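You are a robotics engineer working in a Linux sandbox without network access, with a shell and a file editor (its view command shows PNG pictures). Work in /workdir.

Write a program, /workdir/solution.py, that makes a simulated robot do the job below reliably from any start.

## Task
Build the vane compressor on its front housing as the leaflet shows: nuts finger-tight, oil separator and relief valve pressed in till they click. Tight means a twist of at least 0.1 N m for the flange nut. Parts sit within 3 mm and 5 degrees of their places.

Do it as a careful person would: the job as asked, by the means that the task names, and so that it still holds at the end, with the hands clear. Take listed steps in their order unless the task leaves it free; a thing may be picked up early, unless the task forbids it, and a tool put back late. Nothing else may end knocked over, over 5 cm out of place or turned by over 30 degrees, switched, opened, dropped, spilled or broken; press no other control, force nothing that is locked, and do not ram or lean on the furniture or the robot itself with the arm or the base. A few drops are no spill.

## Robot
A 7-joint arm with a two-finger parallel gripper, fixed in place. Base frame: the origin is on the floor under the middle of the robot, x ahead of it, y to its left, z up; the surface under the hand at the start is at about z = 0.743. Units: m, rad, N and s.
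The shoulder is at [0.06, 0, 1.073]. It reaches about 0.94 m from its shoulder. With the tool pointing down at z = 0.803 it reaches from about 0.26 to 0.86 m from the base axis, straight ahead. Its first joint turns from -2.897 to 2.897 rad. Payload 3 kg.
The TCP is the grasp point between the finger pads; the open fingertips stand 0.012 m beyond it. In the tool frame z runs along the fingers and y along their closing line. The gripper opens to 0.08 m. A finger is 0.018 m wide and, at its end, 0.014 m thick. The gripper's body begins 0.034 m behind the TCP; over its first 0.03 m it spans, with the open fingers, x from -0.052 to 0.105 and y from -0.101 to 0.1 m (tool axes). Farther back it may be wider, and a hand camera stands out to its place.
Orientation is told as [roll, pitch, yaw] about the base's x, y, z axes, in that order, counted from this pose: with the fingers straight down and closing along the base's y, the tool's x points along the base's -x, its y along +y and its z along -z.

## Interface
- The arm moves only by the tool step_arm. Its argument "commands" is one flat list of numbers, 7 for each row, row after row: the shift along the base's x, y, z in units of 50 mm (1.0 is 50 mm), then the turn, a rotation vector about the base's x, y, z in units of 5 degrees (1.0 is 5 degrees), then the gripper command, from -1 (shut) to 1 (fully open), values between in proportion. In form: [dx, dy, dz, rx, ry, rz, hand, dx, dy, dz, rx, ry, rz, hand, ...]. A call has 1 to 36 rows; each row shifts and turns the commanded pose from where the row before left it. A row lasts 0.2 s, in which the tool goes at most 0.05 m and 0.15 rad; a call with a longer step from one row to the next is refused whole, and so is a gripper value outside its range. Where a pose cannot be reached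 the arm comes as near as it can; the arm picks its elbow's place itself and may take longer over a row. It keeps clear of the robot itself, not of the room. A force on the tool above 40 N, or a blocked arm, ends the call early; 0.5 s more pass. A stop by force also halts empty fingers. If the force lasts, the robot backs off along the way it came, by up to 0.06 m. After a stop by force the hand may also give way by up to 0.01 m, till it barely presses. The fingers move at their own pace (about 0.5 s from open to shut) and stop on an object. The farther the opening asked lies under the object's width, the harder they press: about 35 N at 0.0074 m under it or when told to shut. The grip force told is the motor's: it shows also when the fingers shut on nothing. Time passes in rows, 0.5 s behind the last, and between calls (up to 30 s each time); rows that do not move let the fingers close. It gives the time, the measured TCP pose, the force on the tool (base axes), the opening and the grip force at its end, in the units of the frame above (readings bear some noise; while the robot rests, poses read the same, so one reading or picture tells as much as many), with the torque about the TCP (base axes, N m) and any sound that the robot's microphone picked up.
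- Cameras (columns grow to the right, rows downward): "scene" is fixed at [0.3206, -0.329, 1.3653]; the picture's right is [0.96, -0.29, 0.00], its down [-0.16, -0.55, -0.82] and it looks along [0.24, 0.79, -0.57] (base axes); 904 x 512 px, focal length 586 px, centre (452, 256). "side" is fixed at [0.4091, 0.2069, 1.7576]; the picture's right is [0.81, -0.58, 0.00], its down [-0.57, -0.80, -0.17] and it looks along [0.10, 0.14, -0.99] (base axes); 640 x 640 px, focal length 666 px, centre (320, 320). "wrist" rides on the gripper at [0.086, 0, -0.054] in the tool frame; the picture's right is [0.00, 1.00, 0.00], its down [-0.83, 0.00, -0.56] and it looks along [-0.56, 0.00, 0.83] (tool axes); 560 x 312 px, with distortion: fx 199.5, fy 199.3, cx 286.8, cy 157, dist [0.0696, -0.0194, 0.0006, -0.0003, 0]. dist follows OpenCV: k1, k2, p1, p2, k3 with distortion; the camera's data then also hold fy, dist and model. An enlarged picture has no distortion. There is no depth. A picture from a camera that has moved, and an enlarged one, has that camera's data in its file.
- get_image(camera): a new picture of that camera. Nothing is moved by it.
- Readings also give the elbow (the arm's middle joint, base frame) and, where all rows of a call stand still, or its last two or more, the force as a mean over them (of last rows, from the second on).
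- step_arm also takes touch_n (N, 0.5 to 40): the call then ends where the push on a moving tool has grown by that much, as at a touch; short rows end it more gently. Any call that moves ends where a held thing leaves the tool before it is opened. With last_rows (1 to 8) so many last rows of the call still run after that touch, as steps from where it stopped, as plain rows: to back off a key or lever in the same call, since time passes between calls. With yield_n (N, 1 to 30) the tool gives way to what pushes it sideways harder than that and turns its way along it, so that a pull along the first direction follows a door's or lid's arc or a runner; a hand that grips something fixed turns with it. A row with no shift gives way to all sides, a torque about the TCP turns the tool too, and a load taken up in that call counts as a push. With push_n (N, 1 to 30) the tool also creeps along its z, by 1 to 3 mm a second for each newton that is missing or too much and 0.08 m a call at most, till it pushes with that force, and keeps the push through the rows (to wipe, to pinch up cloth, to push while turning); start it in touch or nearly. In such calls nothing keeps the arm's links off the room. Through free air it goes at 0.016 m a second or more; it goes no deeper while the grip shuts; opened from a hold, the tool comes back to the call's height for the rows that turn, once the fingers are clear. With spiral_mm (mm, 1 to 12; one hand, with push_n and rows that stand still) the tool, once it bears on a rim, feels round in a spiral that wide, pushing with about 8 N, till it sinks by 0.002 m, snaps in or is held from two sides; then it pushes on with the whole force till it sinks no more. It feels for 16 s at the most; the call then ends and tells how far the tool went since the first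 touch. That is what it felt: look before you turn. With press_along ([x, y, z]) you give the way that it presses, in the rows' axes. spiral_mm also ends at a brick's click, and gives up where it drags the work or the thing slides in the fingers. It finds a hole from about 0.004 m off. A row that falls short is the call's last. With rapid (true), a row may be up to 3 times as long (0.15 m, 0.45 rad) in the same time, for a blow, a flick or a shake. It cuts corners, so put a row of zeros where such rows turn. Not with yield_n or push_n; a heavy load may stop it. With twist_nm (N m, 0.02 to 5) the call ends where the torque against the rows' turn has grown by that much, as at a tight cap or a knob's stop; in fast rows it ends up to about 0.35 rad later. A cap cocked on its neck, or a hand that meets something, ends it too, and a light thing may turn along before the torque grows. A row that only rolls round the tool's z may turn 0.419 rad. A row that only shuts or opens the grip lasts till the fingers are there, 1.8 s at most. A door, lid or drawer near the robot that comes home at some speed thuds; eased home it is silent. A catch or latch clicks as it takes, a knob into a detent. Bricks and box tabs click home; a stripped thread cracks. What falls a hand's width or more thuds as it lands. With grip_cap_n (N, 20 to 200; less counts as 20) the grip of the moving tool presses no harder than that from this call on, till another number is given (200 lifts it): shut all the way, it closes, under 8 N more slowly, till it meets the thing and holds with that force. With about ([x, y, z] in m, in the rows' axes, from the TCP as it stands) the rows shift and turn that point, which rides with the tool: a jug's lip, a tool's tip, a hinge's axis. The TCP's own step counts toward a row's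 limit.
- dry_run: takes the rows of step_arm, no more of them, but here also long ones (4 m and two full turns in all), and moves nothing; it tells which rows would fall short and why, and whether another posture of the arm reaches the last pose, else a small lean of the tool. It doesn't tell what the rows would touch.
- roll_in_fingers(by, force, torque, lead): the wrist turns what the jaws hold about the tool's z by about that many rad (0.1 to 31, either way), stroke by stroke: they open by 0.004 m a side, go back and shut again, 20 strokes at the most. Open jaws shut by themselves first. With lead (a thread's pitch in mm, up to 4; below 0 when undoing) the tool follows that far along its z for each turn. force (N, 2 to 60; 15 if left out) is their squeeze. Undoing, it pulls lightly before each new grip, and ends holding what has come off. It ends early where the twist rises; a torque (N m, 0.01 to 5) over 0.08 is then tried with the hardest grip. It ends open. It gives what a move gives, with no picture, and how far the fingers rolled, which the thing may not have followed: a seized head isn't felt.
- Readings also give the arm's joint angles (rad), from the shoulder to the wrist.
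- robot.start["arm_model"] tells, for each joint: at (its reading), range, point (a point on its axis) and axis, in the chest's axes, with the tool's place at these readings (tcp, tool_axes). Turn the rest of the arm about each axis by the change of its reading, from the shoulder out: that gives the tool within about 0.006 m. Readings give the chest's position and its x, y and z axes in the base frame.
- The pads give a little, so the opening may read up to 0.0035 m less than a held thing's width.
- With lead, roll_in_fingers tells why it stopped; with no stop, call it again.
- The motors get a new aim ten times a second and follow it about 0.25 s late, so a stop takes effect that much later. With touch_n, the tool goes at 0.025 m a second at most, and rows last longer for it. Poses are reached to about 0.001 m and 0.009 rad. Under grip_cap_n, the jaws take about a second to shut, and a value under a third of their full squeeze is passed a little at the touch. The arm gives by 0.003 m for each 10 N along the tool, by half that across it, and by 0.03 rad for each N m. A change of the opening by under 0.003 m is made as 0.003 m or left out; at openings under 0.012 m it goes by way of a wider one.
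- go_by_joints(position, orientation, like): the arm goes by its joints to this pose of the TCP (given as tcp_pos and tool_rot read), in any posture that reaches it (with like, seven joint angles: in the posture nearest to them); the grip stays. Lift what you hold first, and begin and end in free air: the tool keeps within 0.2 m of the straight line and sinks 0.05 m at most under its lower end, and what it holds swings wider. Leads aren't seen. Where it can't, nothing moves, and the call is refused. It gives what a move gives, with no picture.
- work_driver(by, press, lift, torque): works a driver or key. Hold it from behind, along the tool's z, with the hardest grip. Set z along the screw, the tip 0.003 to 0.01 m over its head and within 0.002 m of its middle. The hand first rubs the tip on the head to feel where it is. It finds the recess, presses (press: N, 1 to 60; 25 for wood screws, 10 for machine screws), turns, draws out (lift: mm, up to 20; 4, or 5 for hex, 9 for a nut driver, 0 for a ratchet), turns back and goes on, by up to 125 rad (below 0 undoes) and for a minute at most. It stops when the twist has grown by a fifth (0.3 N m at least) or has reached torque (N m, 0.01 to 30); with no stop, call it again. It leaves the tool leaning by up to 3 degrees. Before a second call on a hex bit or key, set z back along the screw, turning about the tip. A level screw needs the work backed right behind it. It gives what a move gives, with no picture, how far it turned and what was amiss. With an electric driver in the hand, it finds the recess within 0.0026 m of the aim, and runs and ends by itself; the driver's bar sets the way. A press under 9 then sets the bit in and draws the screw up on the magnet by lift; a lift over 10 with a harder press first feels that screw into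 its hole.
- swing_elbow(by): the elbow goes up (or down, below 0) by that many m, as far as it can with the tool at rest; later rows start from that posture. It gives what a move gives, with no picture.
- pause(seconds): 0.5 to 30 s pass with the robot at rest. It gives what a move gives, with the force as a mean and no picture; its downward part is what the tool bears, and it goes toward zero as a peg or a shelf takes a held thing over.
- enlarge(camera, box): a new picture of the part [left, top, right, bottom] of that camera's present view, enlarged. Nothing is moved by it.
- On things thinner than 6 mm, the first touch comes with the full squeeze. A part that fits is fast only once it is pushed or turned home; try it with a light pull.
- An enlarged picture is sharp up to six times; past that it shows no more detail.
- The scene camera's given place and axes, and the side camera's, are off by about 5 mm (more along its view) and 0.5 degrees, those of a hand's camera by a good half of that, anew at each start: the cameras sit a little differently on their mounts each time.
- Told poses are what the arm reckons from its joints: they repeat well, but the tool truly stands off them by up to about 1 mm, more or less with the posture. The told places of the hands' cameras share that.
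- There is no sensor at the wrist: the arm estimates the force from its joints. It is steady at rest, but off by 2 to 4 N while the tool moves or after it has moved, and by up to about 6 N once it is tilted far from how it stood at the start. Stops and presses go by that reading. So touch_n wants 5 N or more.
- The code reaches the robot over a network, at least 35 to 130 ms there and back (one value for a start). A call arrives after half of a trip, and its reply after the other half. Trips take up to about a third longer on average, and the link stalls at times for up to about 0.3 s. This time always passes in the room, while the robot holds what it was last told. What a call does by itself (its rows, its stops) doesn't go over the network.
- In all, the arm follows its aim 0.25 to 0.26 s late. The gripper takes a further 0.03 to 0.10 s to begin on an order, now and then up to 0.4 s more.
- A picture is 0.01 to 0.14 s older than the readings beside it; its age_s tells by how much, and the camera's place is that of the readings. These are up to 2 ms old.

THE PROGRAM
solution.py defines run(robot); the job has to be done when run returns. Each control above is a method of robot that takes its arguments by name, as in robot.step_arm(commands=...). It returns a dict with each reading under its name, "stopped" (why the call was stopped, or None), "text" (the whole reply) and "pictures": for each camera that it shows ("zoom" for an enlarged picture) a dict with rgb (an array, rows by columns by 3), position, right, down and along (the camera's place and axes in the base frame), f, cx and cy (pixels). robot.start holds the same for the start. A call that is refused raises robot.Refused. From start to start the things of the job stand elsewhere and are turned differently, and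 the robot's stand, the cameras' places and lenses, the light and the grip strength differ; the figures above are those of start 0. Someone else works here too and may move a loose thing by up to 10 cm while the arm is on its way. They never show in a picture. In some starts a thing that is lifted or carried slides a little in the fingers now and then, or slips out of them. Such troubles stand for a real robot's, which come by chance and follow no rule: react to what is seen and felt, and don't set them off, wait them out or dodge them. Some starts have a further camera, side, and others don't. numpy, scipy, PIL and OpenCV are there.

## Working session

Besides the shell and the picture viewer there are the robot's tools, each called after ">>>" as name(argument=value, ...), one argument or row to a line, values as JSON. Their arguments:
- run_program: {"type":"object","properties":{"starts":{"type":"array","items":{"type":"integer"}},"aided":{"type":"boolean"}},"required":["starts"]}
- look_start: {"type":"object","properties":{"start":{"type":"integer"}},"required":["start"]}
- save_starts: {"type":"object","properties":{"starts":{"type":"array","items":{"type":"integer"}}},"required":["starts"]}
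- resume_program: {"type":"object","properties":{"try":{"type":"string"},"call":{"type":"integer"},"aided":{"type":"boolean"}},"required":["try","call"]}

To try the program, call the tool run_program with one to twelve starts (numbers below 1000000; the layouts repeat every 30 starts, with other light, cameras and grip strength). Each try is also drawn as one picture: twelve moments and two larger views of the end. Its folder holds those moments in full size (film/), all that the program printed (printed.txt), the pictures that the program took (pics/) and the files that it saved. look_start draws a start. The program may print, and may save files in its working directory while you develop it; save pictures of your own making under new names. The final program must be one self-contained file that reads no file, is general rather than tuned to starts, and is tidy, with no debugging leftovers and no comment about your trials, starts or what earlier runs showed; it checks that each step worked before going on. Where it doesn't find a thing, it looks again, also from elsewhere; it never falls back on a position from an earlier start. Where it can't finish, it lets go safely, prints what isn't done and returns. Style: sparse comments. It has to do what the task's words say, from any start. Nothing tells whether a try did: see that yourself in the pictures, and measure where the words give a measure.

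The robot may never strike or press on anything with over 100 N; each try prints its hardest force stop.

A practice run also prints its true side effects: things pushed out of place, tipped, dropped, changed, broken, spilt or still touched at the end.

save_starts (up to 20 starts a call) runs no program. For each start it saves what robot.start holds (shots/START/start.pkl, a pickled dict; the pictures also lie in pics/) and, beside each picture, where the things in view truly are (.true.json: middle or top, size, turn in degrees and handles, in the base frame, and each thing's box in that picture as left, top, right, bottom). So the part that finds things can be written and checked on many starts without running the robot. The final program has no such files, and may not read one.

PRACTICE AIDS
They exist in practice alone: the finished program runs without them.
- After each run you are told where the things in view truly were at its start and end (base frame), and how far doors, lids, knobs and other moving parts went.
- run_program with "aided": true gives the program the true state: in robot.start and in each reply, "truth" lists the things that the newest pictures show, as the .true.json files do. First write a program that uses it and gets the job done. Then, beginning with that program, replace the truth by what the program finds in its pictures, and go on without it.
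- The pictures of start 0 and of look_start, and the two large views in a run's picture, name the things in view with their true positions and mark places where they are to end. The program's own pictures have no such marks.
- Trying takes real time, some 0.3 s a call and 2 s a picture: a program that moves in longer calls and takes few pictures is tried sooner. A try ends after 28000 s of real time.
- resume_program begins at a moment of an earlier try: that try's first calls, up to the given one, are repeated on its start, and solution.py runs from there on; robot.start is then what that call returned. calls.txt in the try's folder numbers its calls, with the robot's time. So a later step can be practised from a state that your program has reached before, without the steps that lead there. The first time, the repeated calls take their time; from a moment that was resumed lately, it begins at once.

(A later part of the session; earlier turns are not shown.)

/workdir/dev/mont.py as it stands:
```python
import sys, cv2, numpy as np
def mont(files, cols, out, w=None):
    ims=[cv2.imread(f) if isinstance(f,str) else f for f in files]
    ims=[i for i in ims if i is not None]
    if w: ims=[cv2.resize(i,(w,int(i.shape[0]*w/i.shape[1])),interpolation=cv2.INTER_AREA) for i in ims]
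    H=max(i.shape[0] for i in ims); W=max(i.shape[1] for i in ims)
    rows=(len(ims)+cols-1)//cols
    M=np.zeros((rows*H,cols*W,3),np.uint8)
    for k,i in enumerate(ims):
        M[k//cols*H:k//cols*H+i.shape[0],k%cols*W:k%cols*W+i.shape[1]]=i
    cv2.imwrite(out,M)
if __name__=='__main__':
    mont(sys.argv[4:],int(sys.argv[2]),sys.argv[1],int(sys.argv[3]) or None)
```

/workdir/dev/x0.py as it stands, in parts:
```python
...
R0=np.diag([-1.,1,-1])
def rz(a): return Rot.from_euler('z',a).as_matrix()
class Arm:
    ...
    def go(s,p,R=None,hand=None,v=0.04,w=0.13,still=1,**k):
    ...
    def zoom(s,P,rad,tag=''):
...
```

>>> run_program(
  starts=[0],
)

```text
start 0: the program ran to its end; ended at 112 s after 88 calls; force stops 0; side effects: none; picture: runs/003_start0/film.png
truly, at the start (base frame, m): needle bearing middle [0.472, 0.645, 0.751], turned -123.0 degrees; needle bearing middle [0.283, 0.574, 0.751], turned 128.0 degrees; oval cylinder middle [0.39, 0.524, 0.763], turned -12.0 degrees; slotted rotor middle [0.495, 0.078, 0.795], turned 137.0 degrees; vane middle [0.633, 0.214, 0.768], turned 34.0 degrees; vane middle [0.648, 0.192, 0.768], turned 34.0 degrees; vane middle [0.663, 0.171, 0.768], turned 34.0 degrees; vane middle [0.678, 0.15, 0.768], turned 34.0 degrees; vane middle [0.692, 0.128, 0.768], turned 34.0 degrees; valve sleeve middle [0.668, 0.41, 0.763], turned -136.0 degrees; valve sleeve middle [0.513, 0.473, 0.763], turned -20.0 degrees; end plate middle [0.543, 0.584, 0.756], turned 30.0 degrees; flange nut middle [0.464, 0.441, 0.752], turned -71.0 degrees; flange nut middle [0.459, 0.258, 0.752], turned -54.0 degrees; flange nut middle [0.415, 0.365, 0.752], turned -56.0 degrees; flange nut middle [0.563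, 0.258, 0.752], turned 143.0 degrees
truly, at the end (base frame, m): needle bearing middle [0.472, 0.645, 0.751], turned -123.0 degrees; needle bearing middle [0.283, 0.574, 0.751], turned 128.0 degrees; oval cylinder middle [0.39, 0.524, 0.763], turned -12.0 degrees; slotted rotor middle [0.495, 0.078, 0.795], turned 137.0 degrees; vane middle [0.633, 0.214, 0.768], turned 34.0 degrees; vane middle [0.648, 0.192, 0.768], turned 34.0 degrees; vane middle [0.663, 0.171, 0.768], turned 34.0 degrees; vane middle [0.678, 0.15, 0.768], turned 34.0 degrees; vane middle [0.692, 0.128, 0.768], turned 34.0 degrees; valve sleeve middle [0.668, 0.41, 0.763], turned -136.0 degrees; valve sleeve middle [0.513, 0.473, 0.763], turned -20.0 degrees; end plate middle [0.543, 0.584, 0.756], turned 30.0 degrees; flange nut middle [0.464, 0.441, 0.752], turned -71.0 degrees; flange nut middle [0.459, 0.258, 0.752], turned -54.0 degrees; flange nut middle [0.415, 0.365, 0.752], turned -56.0 degrees; flange nut middle [0.563, 0.258, 0.752], turned 143.0 degrees
0.002, 0.253]
ft_force: [1.5, -0.1, -2.4]
moment: [-0.22, 0.15, -0.14]
finger_gap: 0.0801
grasp_force: 0.0
joint angles: [-0.133, 0.747, 0.463, 1.698, -0.436, 0.803, 0.279]
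elbow: [0.3309, 0.001, 1.2549]
joints allow a turn about the tool's z of: [2.443, -4.189]
chest position: [-0.0002, 0.0, 1.073]
chest axes: [[1.0, 0.0, 0.0], [0.0, 1.0, 0.0], [0.0, 0.0, 1.0]]
zoom vane [196, 52, 377, 153] 625.3 280.6 324.0 ['stopped', 'text', '3.13 times; it has an f, cx and cy of its own', 'pictures']
go err [-0.3  0.3 -0.2] [ 0.0005 -0.0019 -0.0006] 91.1 [1.6, 1.5, -1.2] []
zoom vane [211, 123, 361, 207] 742.5 282.7 126.3 ['stopped', 'text', '3.72 times; it has an f, cx and cy of its own', 'pictures']
go err [ 0.   0.5 -0.1] [-0.0042 -0.0002 -0.0026] 93.8 [2.1, -0.8, -0.8] []
zoom vane [210, 123, 361, 207] 742.5 284.5 126.3 ['stopped', 'text', '3.72 times; it has an f, cx and cy of its own', 'pictures']
go err [0.4 0.4 0. ] [-0.006   0.0041 -0.0026] 98.0 [2.7, 0.8, -2.3] []
zoom vane [211, 121, 362, 205] 741.8 280.9 133.8 ['stopped', 'text', '3.72 times; it has an f, cx and cy of its own', 'pictures']
go err [-0.3  0.3  0.5] [-0.     0.     0.002] 99.8 [1.6, -0.1, -2.0] []
go err [-0.4 -0.5 -1.1] [ 0.0039 -0.0062 -0.0002] 102.2 [0.3, -0.9, -1.0] []
go err [-0.5  0.6 -0.2] [-0.0008  0.0029  0.0058] 103.6 [-0.9, 1.0, -1.2] []
t: 103.6
tcp_pos: [0.7627, 0.2232, 0.8728]
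tool_rot: [0.0, -0.003, 0.278]
ft_force: [-0.9, 1.0, -1.2]
moment: [0.08, -0.33, 0.09]
finger_gap: 0.0801
grasp_force: 0.1
joint angles: [-0.054, 0.887, 0.504, 1.347, -0.456, 1.019, 0.253]
elbow: [0.3521, 0.0241, 1.2171]
joints allow a turn about the tool's z of: [2.269, -4.014]
chest position: [-0.0002, 0.0, 1.073]
chest axes: [[1.0, 0.0, 0.0], [0.0, 1.0, 0.0], [0.0, 0.0, 1.0]]
zoom tray [47, 0, 523, 217] 248.3 281.6 190.4 ['stopped', 'text', '1.24 times; it has an f, cx and cy of its own', 'pictures']
go err [ 0.6 -0.9  0.6] [-0.0014  0.0048 -0.0032] 105.0 [1.6, -0.5, -3.0] []
zoom tray [84, 23, 491, 250] 279.4 278.8 183.2 ['stopped', 'text', '1.40 times; it has an f, cx and cy of its own', 'pictures']
go err [-0.4  0.7  0. ] [-0.0043  0.0011  0.0008] 107.7 [0.7, -1.0, -1.9] []
zoom tray [83, 25, 488, 251] 280.6 281.3 181.3 ['stopped', 'text', '1.41 times; it has an f, cx and cy of its own', 'pictures']
go err [-0.1  0.5 -0.1] [ 0.005   0.0027 -0.0062] 111.8 [0.6, 0.4, -2.7] []
zoom tray [83, 24, 490, 251] 279.4 280.1 181.9 ['stopped', 'text', '1.40 times; it has an f, cx and cy of its own', 'pictures']
```

```bash
cd /workdir; ls runs/003_start0/pics | grep png | tr '\n' ' '; head -30 runs/003_start0/printed.txt; head -8 runs/003_start0/calls.txt | cut -c1-200; cd runs/003_start0/pics; python3 ../../../dev/mont.py /tmp/a.png 3 0 $(ls *.png | tail -n +4 | head -15);  python3 ../../../dev/mont.py /tmp/b.png 3 0 $(ls *.png | tail -n +19 | head -15)
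```

```text
000_scene.png 000_side.png 000_wrist.png 005_zoom.png 007_wrist.png 008_zoom.png 010_zoom.png 013_zoom.png 017_zoom.png 020_wrist.png 021_zoom.png 023_zoom.png 026_zoom.png 031_zoom.png 033_wrist.png 034_zoom.png 036_zoom.png 039_zoom.png 044_zoom.png 046_wrist.png 047_zoom.png 049_zoom.png 052_zoom.png 057_zoom.png 059_wrist.png 060_zoom.png 062_zoom.png 065_zoom.png 070_zoom.png 072_wrist.png 073_zoom.png 076_zoom.png 078_zoom.png 083_zoom.png 086_wrist.png 087_zoom.png 089_zoom.png 092_zoom.png 097_zoom.png 099_wrist.png 100_zoom.png 102_zoom.png 105_zoom.png go err [-0.6 -0.7  0.1] [ 0.    -0.002  0.   ] 1.6 [-0.4, -0.1, -1.3] []
go err [ 0.5  0.5 -0.2] [0.0027 0.0031 0.0015] 4.2 [0.0, 1.2, -3.4] []
go err [-0.25 -0.49  0.3 ] [-0.0033 -0.0023  0.0025] 5.5 [0.8, 0.7, -2.1] []
t: 5.5
tcp_pos: [0.6149, 0.4199, 0.9433]
tool_rot: [0.004, 0.0, 0.597]
ft_force: [0.8, 0.7, -2.1]
moment: [0.01, -0.08, 0.04]
finger_gap: 0.0801
grasp_force: 0.1
joint angles: [0.527, 0.583, 0.147, 1.574, -0.093, 0.991, 0.103]
elbow: [0.2629, 0.132, 1.292]
joints allow a turn about the tool's z of: [2.269, -4.014]
chest position: [-0.0002, 0.0, 1.073]
chest axes: [[1.0, 0.0, 0.0], [0.0, 1.0, 0.0], [0.0, 0.0, 1.0]]
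zoom housing [133, 0, 438, 161] 378.1 282.0 290.0 ['stopped', 'text', '1.90 times; it has an f, cx and cy of its own', 'pictures']
go err [0.1 0.2 0.2] [-0.0033 -0.0023 -0.0055] 6.8 [-0.3, 0.8, -3.5] []
zoom housing [152, 48, 419, 197] 422.9 282.3 227.2 ['stopped', 'text', '2.12 times; it has an f, cx and cy of its own', 'pictures']
go err [ 0.6  0.2 -0.1] [ 0.0016 -0.0039  0.0065] 9.5 [1.0, -0.2, -0.2] []
zoom housing [152, 48, 420, 198] 419.9 281.3 225.6 ['stopped', 'text', '2.10 times; it has an f, cx and cy of its own', 'pictures']
go err [ 0.5 -0.1  0. ] [ 0.      0.     -0.0065] 13.7 [1.1, 1.4, -0.6] []
zoom housing [153, 49, 421, 198] 422.6 279.3 225.0 ['stopped', 'text', '2.12 times; it has an f, cx and cy of its own', 'pictures']
go err [0.  0.2 0. ] [0.    0.    0.002] 14.9 [1.1, -0.8, -0.9] []
go err [-0.3  0.6 -0.1] [-0.002  0.004 -0.004] 17.0 [0.6, -0.5, -2.0] []
go err [0.13 0.   0.2 ] [ 0.0016 -0.0012  0.002 ] 18.7 [1.5, 0.9, -2.3] []
t: 18.7
tcp_pos: [0.417, 0.5601, 0.8432]
tool_rot: [0.0, 0.002, 0.929]
ft_force: [1.5, 0.9, -2.3]
moment: [-0.23, 0.03, 0.14]
1 1.6 s step_arm
2 4.2 s step_arm
3 5.5 s step_arm
4 5.6 s enlarge
5 6.8 s step_arm
6 7.0 s get_image
7 7.1 s enlarge
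8 9.5 s step_arm
```

View /tmp/a.png

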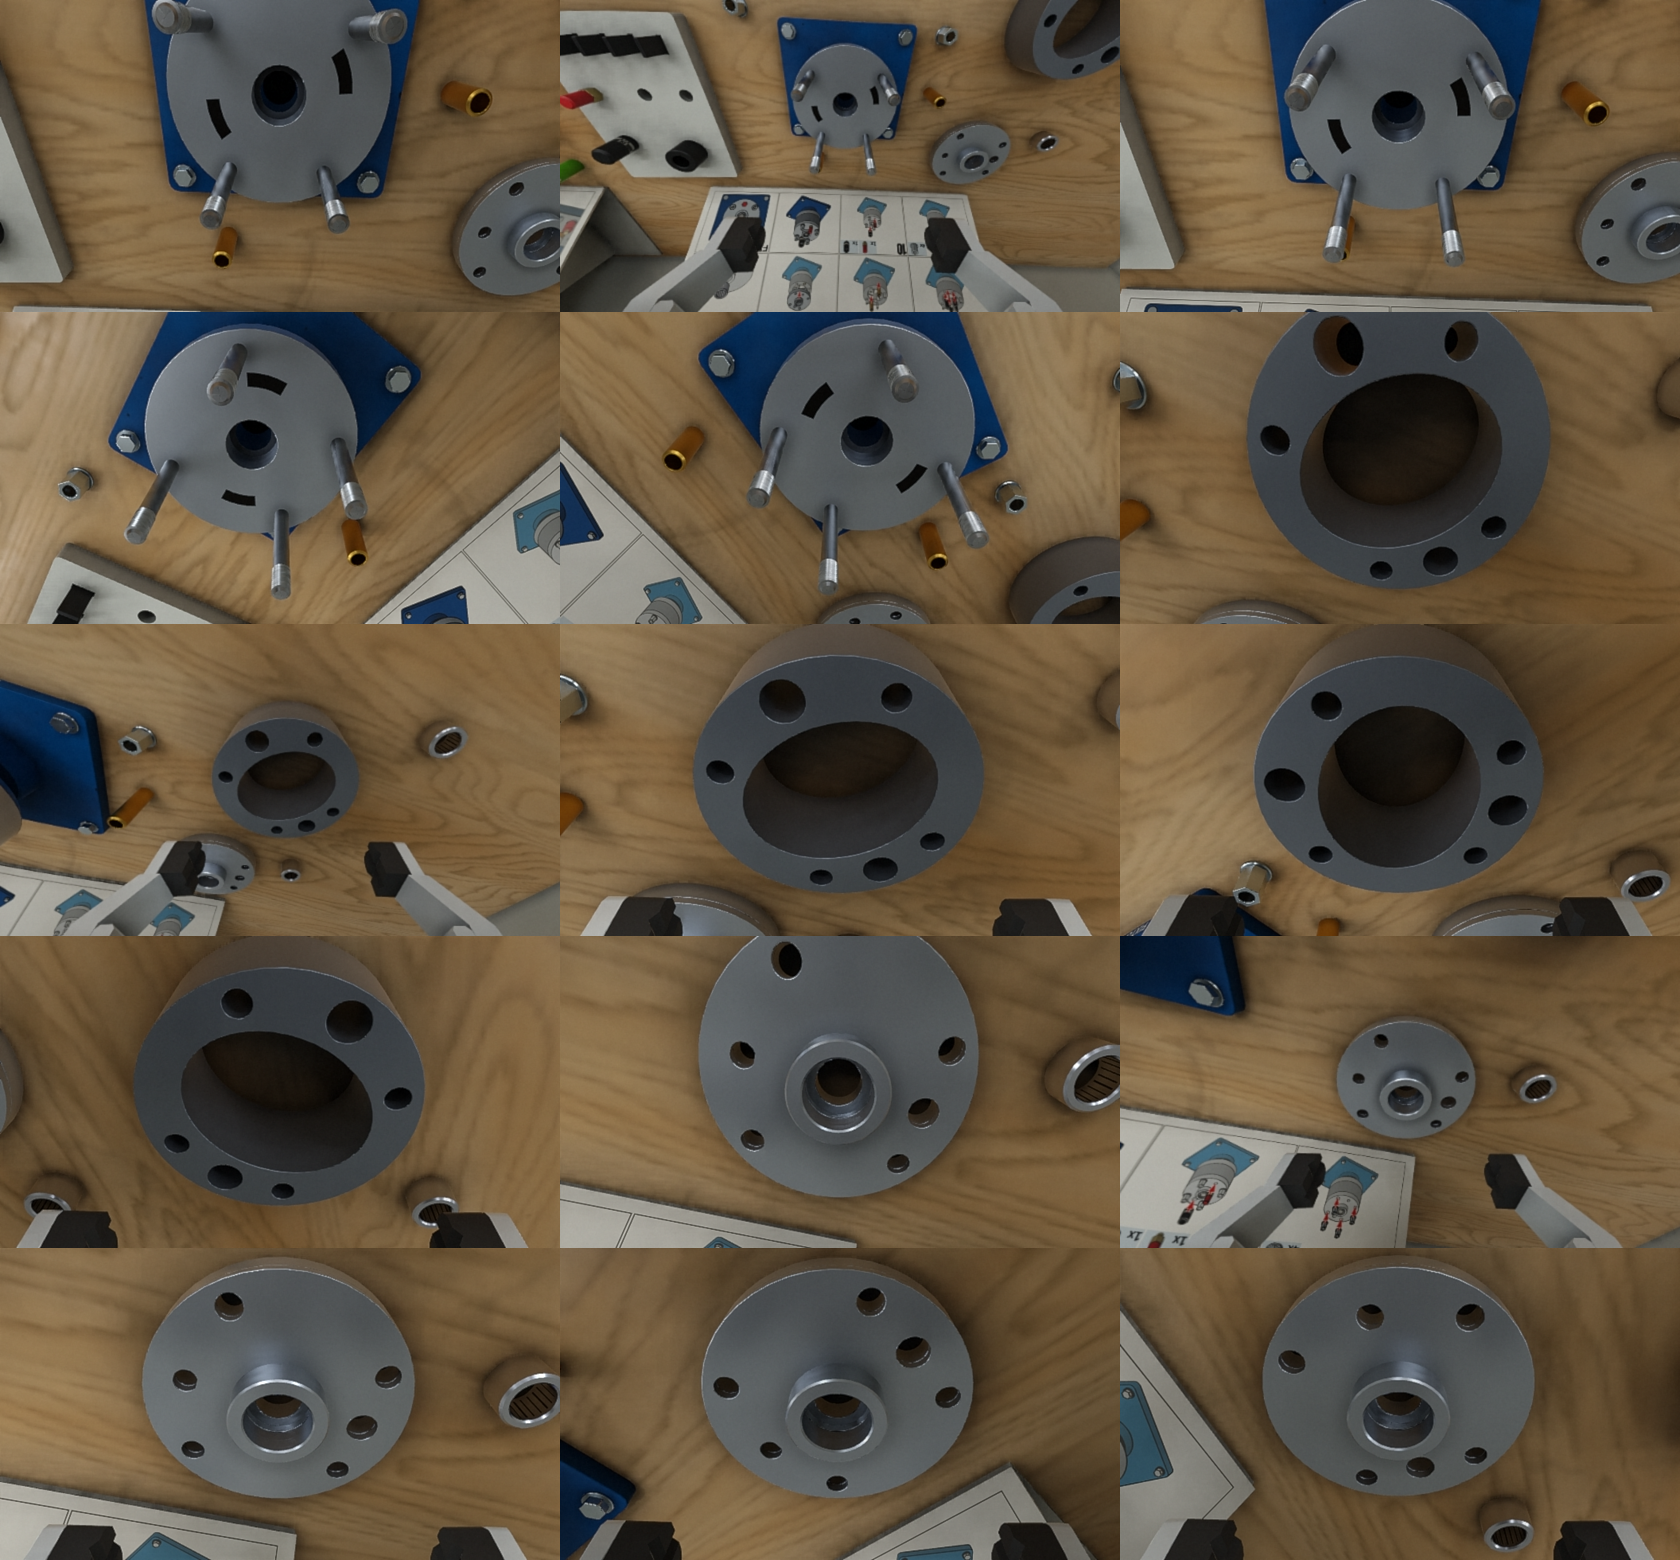

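View /tmp/b.png

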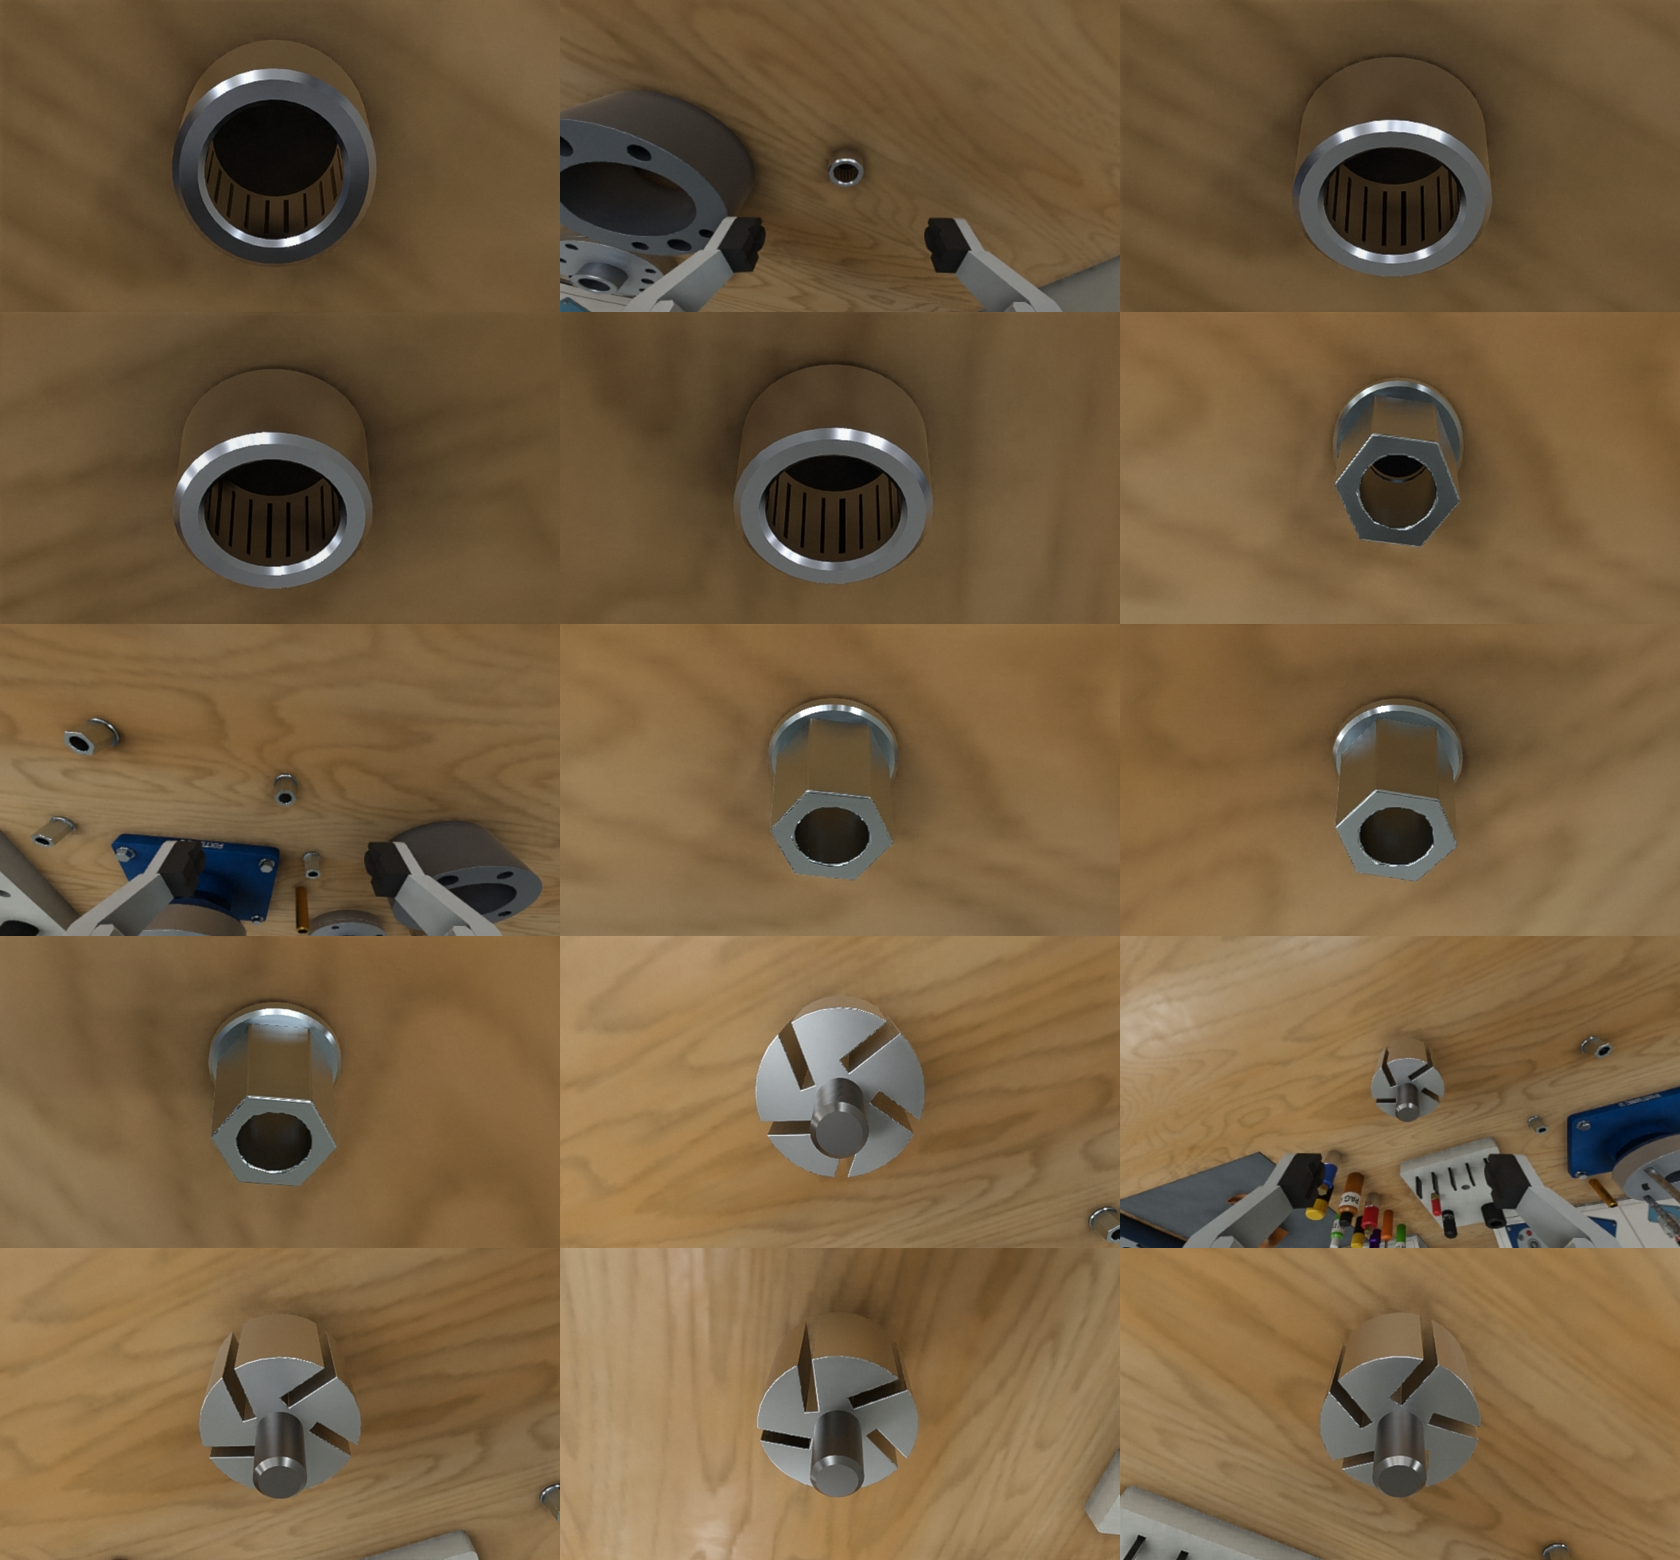

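```bash
cd /workdir; cd runs/003_start0/pics; python3 ../../../dev/mont.py /tmp/a.png 3 0 083_zoom.png 086_wrist.png 087_zoom.png 089_zoom.png 092_zoom.png 097_zoom.png 100_zoom.png 102_zoom.png 105_zoom.png; cat 100_zoom.json
```

```text
{"position": [0.6388, 0.1851, 0.9282], "right": [-0.2833, 0.959, 0.0016], "down": [0.7909, 0.2327, 0.566], "along": [0.5425, 0.1616, -0.8244], "f": 279.4, "cx": 278.8, "cy": 183.2, "age_s": 0.049}
```

View /tmp/a.png

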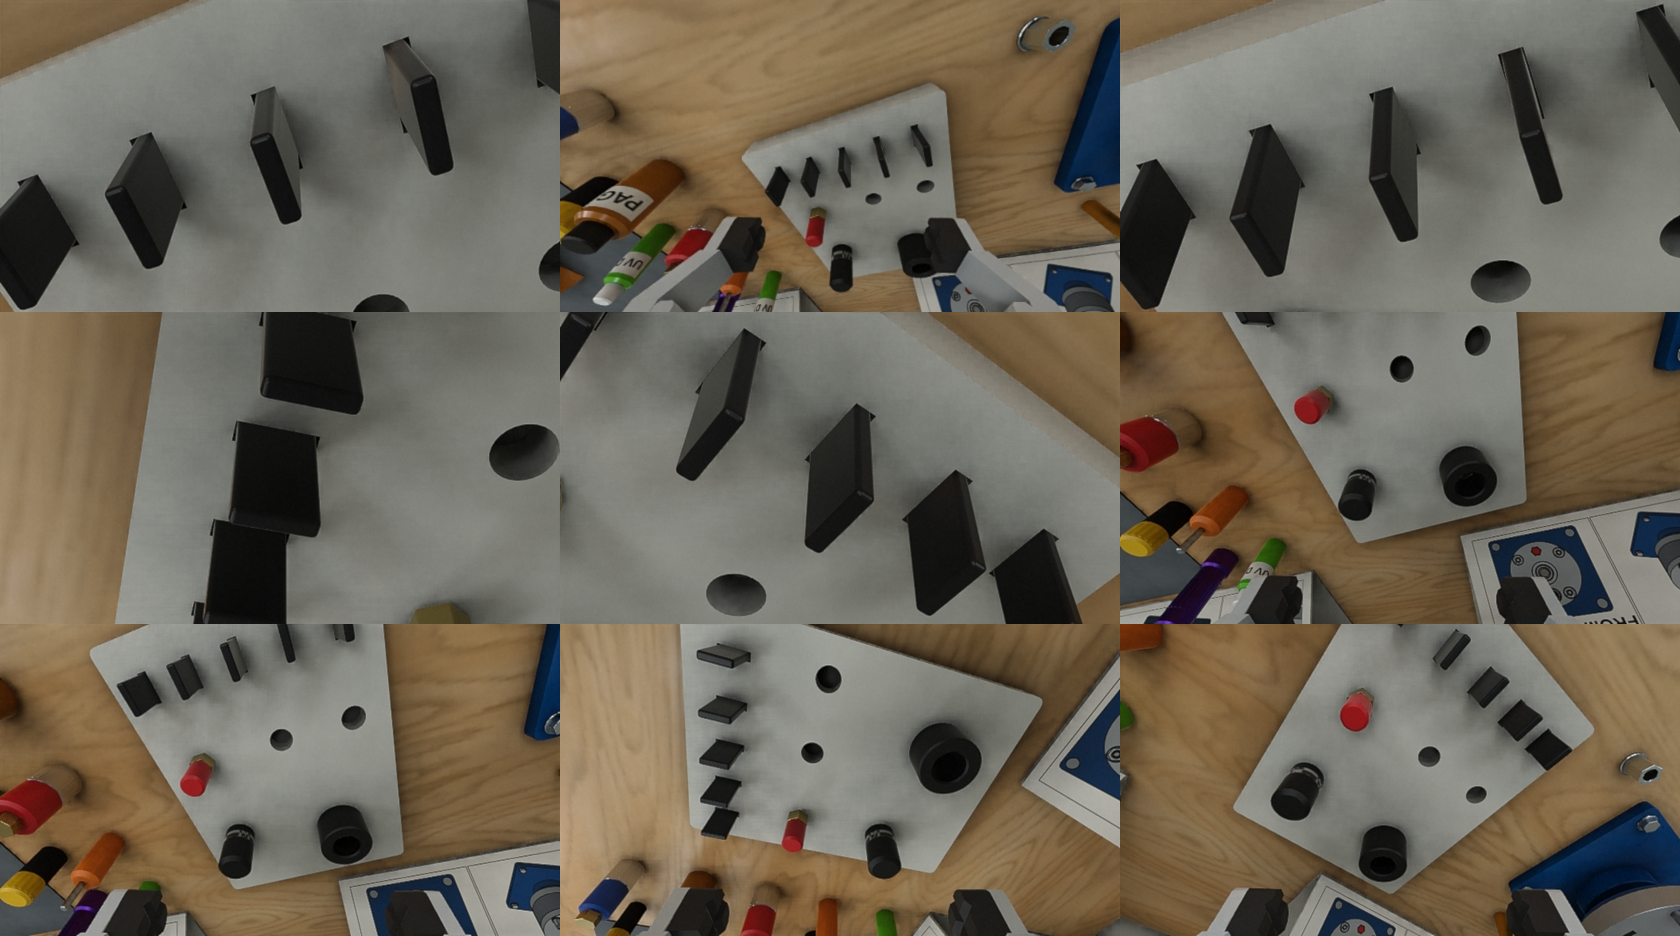

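View /workdir/runs/003_start0/film.png

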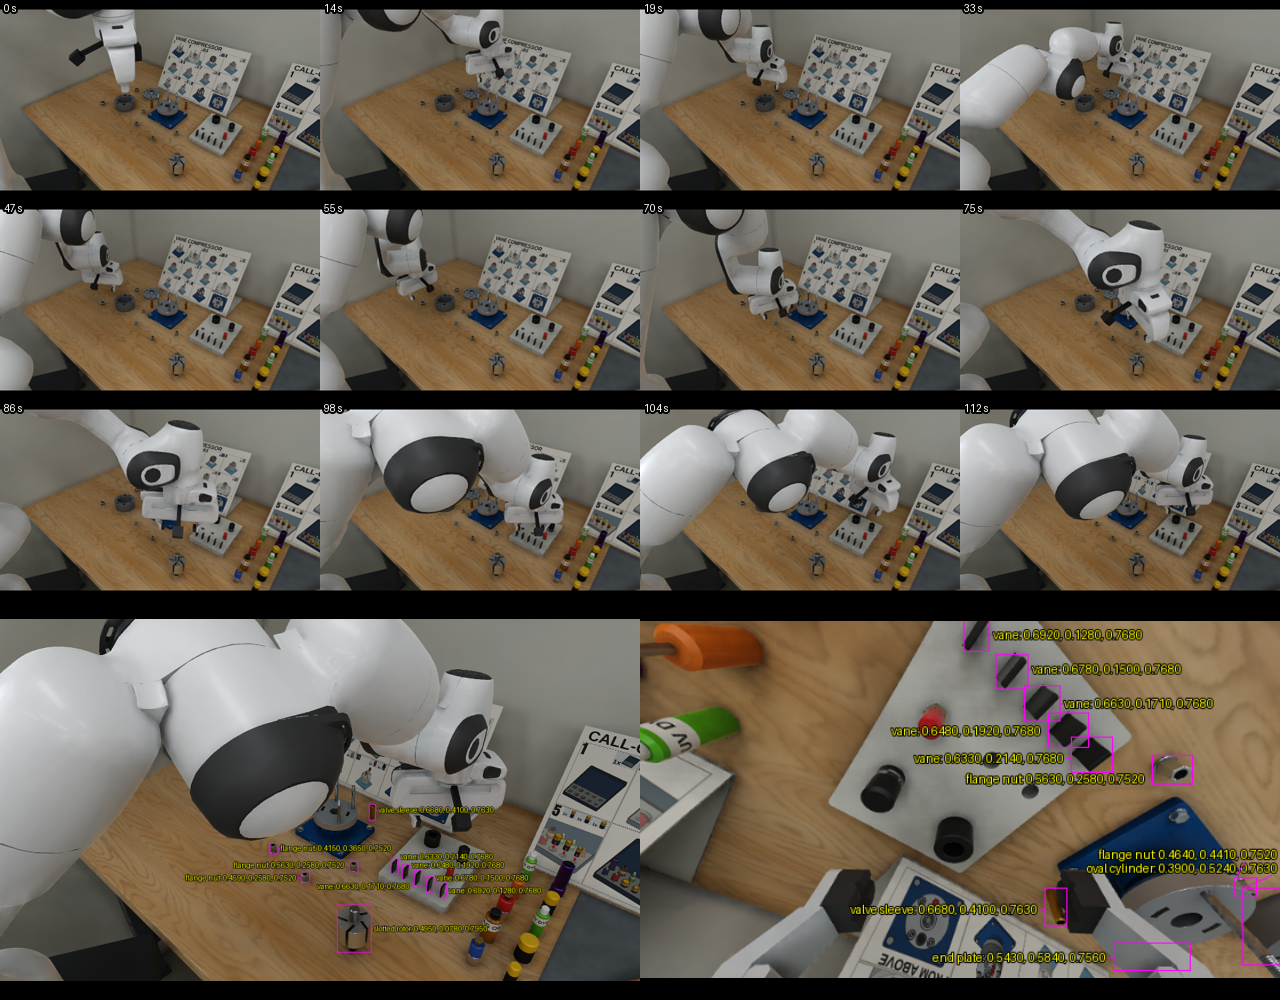

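```bash
cd /workdir; cat dev/x0.py > solution.py; cat >> solution.py <<'E'
def run(robot):
    a=Arm(robot)
    T=0.743
    P=np.array([0.578,0.395,T+0.06]); az=np.arctan2(P[1],P[0]); R=rz(az)@R0
    a.go(P+[0,0,0.12],R)
    def st(row,n=1,still=0,**k):
        a.r=robot.step_arm(commands=[float(x) for x in row]*n+[0,0,0,0,0,0,row[6]]*still,**k)
        print(row,n,still,'->',a.r['t'],np.round((a.p-P)*1e3,2),a.r['tool_rot'],a.r['ft_force'],a.r['moment'],a.r['finger_gap'],a.r['joint angles'])
    for i in range(3): st([0,0,0,0,0,0,1])
    st([0,0,0,0,0,0,1],10)
    for ax in range(3):
        for sg in (1,-1):
            for i in range(6):
                row=[0]*6+[1]; row[ax]=sg*0.006; st(row)
    for sg in (1,-1):
        for i in range(6): st([0,0,0,sg*0.03,0,0,1])
    print(robot.pause(seconds=1)['text'])
    for h in (0.5,0,-0.5,-0.7,-0.8,-0.9,-1,-0.8,1):
        st([0,0,0,0,0,0,h])
        if h in (0,-0.5,-1,1):
            for box in ([[240,205,333,257]] if h<0 else [])+[[165,180,408,312]]:
                robot.enlarge(camera='wrist',box=box)
    r=robot.dry_run(commands=[4,3,-2,0,0,0,1]); print(r)
    r=robot.dry_run(commands=[1,1,0,0,0,0,1]); print(r)
    for dy in (-2.0,-1.0,0,1.0,2.0):
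        for h,off,tilt in ((0.10,0.0,0),(0.085,0.035,0),(0.14,0.03,0)):
            R=rz(az+dy)@R0
            a.go(P+[0,0,h]-R[:,0]*off,R,still=2)
            a.zoom(P+[0,0,0.01],0.062)
            print('POSE',a.r['tcp_pos'],a.r['tool_rot'],a.r['joint angles'])
    for rv in ([0.35,0,0],[-0.35,0,0],[0,0.3,0],[0,-0.3,0]):
        R=rz(az)@R0@Rot.from_rotvec(rv).as_matrix()
        a.go(P-R[:,2]*0.12,R,still=2)
        a.zoom(P+[0,0,0.01],0.062)
        print('POSE',a.r['tcp_pos'],a.r['tool_rot'],a.r['joint angles'])
    c=robot.start['pictures']['scene']
    Q=np.array([0.45,0.1,1.15])
    v=Q-c['position']; v/=np.linalg.norm(v)
    z=np.array([0,0,-1.]); z-=v*(z@v); z/=np.linalg.norm(z)
    for ang in (0,-np.pi/2):
        x=-v; R=np.column_stack([x,np.cross(z,x),z])@rz(-ang)
        a.go(Q,R,hand=-0.5,still=2)
        print('HAND',a.r['tcp_pos'],a.r['tool_rot'])
        for off,w in ((0.1,170),(0.02,50)):
            q=Q-z*off-c['position']; u=c['cx']+c['f']*(q@c['right'])/(q@c['along']); vv=c['cy']+c['f']*(q@c['down'])/(q@c['along'])
            robot.enlarge(camera='scene',box=[int(u-w*1.76),max(0,int(vv-w)),int(u+w*1.76),int(vv+w)])
E
```

```text
(no output)
```

>>> run_program(
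  starts=[0],
)

```text
start 0: the program ran to its end; ended at 109 s after 115 calls; force stops 0; side effects: none; picture: runs/004_start0/film.png
truly, at the start (base frame, m): needle bearing middle [0.472, 0.645, 0.751], turned -123.0 degrees; needle bearing middle [0.283, 0.574, 0.751], turned 128.0 degrees; oval cylinder middle [0.39, 0.524, 0.763], turned -12.0 degrees; slotted rotor middle [0.495, 0.078, 0.795], turned 137.0 degrees; vane middle [0.633, 0.214, 0.768], turned 34.0 degrees; vane middle [0.648, 0.192, 0.768], turned 34.0 degrees; vane middle [0.663, 0.171, 0.768], turned 34.0 degrees; vane middle [0.678, 0.15, 0.768], turned 34.0 degrees; vane middle [0.692, 0.128, 0.768], turned 34.0 degrees; valve sleeve middle [0.668, 0.41, 0.763], turned -136.0 degrees; valve sleeve middle [0.513, 0.473, 0.763], turned -20.0 degrees; end plate middle [0.543, 0.584, 0.756], turned 30.0 degrees; flange nut middle [0.464, 0.441, 0.752], turned -71.0 degrees; flange nut middle [0.459, 0.258, 0.752], turned -54.0 degrees; flange nut middle [0.415, 0.365, 0.752], turned -56.0 degrees; flange nut middle [0.563, 0.258, 0.752], turned 143.0 degrees
truly, at the end (base frame, m): needle bearing middle [0.472, 0.645, 0.751], turned -123.0 degrees; needle bearing middle [0.283, 0.574, 0.751], turned 128.0 degrees; oval cylinder middle [0.39, 0.524, 0.763], turned -12.0 degrees; slotted rotor middle [0.495, 0.078, 0.795], turned 137.0 degrees; vane middle [0.633, 0.214, 0.768], turned 34.0 degrees; vane middle [0.648, 0.192, 0.768], turned 34.0 degrees; vane middle [0.663, 0.171, 0.768], turned 34.0 degrees; vane middle [0.678, 0.15, 0.768], turned 34.0 degrees; vane middle [0.692, 0.128, 0.768], turned 34.0 degrees; valve sleeve middle [0.668, 0.41,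 0.763], turned -136.0 degrees; valve sleeve middle [0.513, 0.473, 0.763], turned -20.0 degrees; end plate middle [0.543, 0.584, 0.756], turned 30.0 degrees; flange nut middle [0.464, 0.441, 0.752], turned -71.0 degrees; flange nut middle [0.459, 0.258, 0.752], turned -54.0 degrees; flange nut middle [0.415, 0.365, 0.752], turned -56.0 degrees; flange nut middle [0.563, 0.258, 0.752], turned 143.0 degrees
.5772, 0.4247, 0.9439] [-0.004, -0.004, 1.599] [0.426, 0.513, 0.302, 1.712, -0.18, 0.939, -0.803]
go err [-0.3  0.1 -0.9] [ 0.0065 -0.0028  0.0035] 87.7 [0.5, -0.8, -2.4] []
zoom  [152, 69, 419, 218] 421.0 282.4 183.6 ['stopped', 'text', '2.11 times; it has an f, cx and cy of its own', 'pictures']
POSE [0.5777, 0.3951, 0.9021] [0.007, 0.001, 2.596] [0.246, 0.559, 0.452, 1.798, -0.314, 0.862, -1.747]
go err [ 0.38 -0.16  0.6 ] [-0.0034  0.0021 -0.0025] 89.1 [2.2, 0.0, -2.0] []
zoom  [124, 19, 450, 201] 348.5 279.4 235.0 ['stopped', 'text', '1.75 times; it has an f, cx and cy of its own', 'pictures']
POSE [0.5484, 0.4129, 0.8886] [-0.004, 0.0, 2.602] [0.278, 0.55, 0.463, 1.859, -0.326, 0.806, -1.695]
go err [ 0.1   0.62 -0.2 ] [-0.0034  0.0021 -0.0025] 90.6 [0.6, -0.6, -2.0] []
zoom  [167, 25, 409, 160] 471.4 277.1 304.7 ['stopped', 'text', '2.36 times; it has an f, cx and cy of its own', 'pictures']
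POSE [0.5524, 0.4111, 0.9428] [-0.004, 0.0, 2.602] [0.246, 0.468, 0.497, 1.833, -0.274, 0.908, -1.733]
go err [-0.98 -1.17  0.08] [-0.007   0.0013 -0.0015] 95.0 [-0.3, 0.7, -2.7] []
zoom  [163, 66, 402, 200] 468.4 289.3 211.1 ['stopped', 'text', '2.35 times; it has an f, cx and cy of its own', 'pictures']
POSE [0.5538, 0.4278, 0.9158] [-0.345, -0.005, 0.601] [0.742, 0.529, 0.056, 1.731, -0.443, 0.991, 0.457]
go err [-0.12  0.57  0.38] [-0.0002 -0.005   0.0045] 97.3 [2.1, -0.2, -1.6] []
zoom  [169, 65, 409, 199] 468.0 275.0 213.3 ['stopped', 'text', '2.35 times; it has an f, cx and cy of its own', 'pictures']
POSE [0.6011, 0.3616, 0.9161] [0.353, 0.004, 0.595] [0.23, 0.529, 0.321, 1.784, 0.244, 0.899, -0.241]
go err [-0.18  0.09 -0.34] [ 0.004  -0.0058 -0.0045] 99.3 [1.8, 0.2, -1.5] []
zoom  [165, 62, 408, 198] 461.5 280.5 217.1 ['stopped', 'text', '2.31 times; it has an f, cx and cy of its own', 'pictures']
POSE [0.6071, 0.4151, 0.9173] [0.0, 0.307, 0.604] [0.525, 0.806, 0.178, 1.223, -0.11, 1.429, 0.099]
go err [-0.22  0.01  0.46] [-0.0054  0.0012  0.0033] 101.4 [1.2, -0.6, -2.3] []
zoom  [167, 68, 405, 201] 471.7 281.6 208.0 ['stopped', 'text', '2.36 times; it has an f, cx and cy of its own', 'pictures']
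POSE [0.5485, 0.375, 0.9181] [0.004, -0.304, 0.595] [0.478, 0.316, 0.168, 2.19, -0.178, 0.34, 0.194]
go err [ 0.8  0.1 -0.1] [ 0.0004  0.0046 -0.0023] 104.7 [-0.5, -1.0, -1.3] []
HAND [0.4508, 0.1001, 1.1499] [-0.005, 0.447, 1.278]
go err [-0.9  0.4  0.2] [-0.0001 -0.0041 -0.003 ] 108.6 [1.3, -0.2, -3.0] []
HAND [0.4491, 0.1004, 1.1502] [-0.449, 0.004, -0.29]
```

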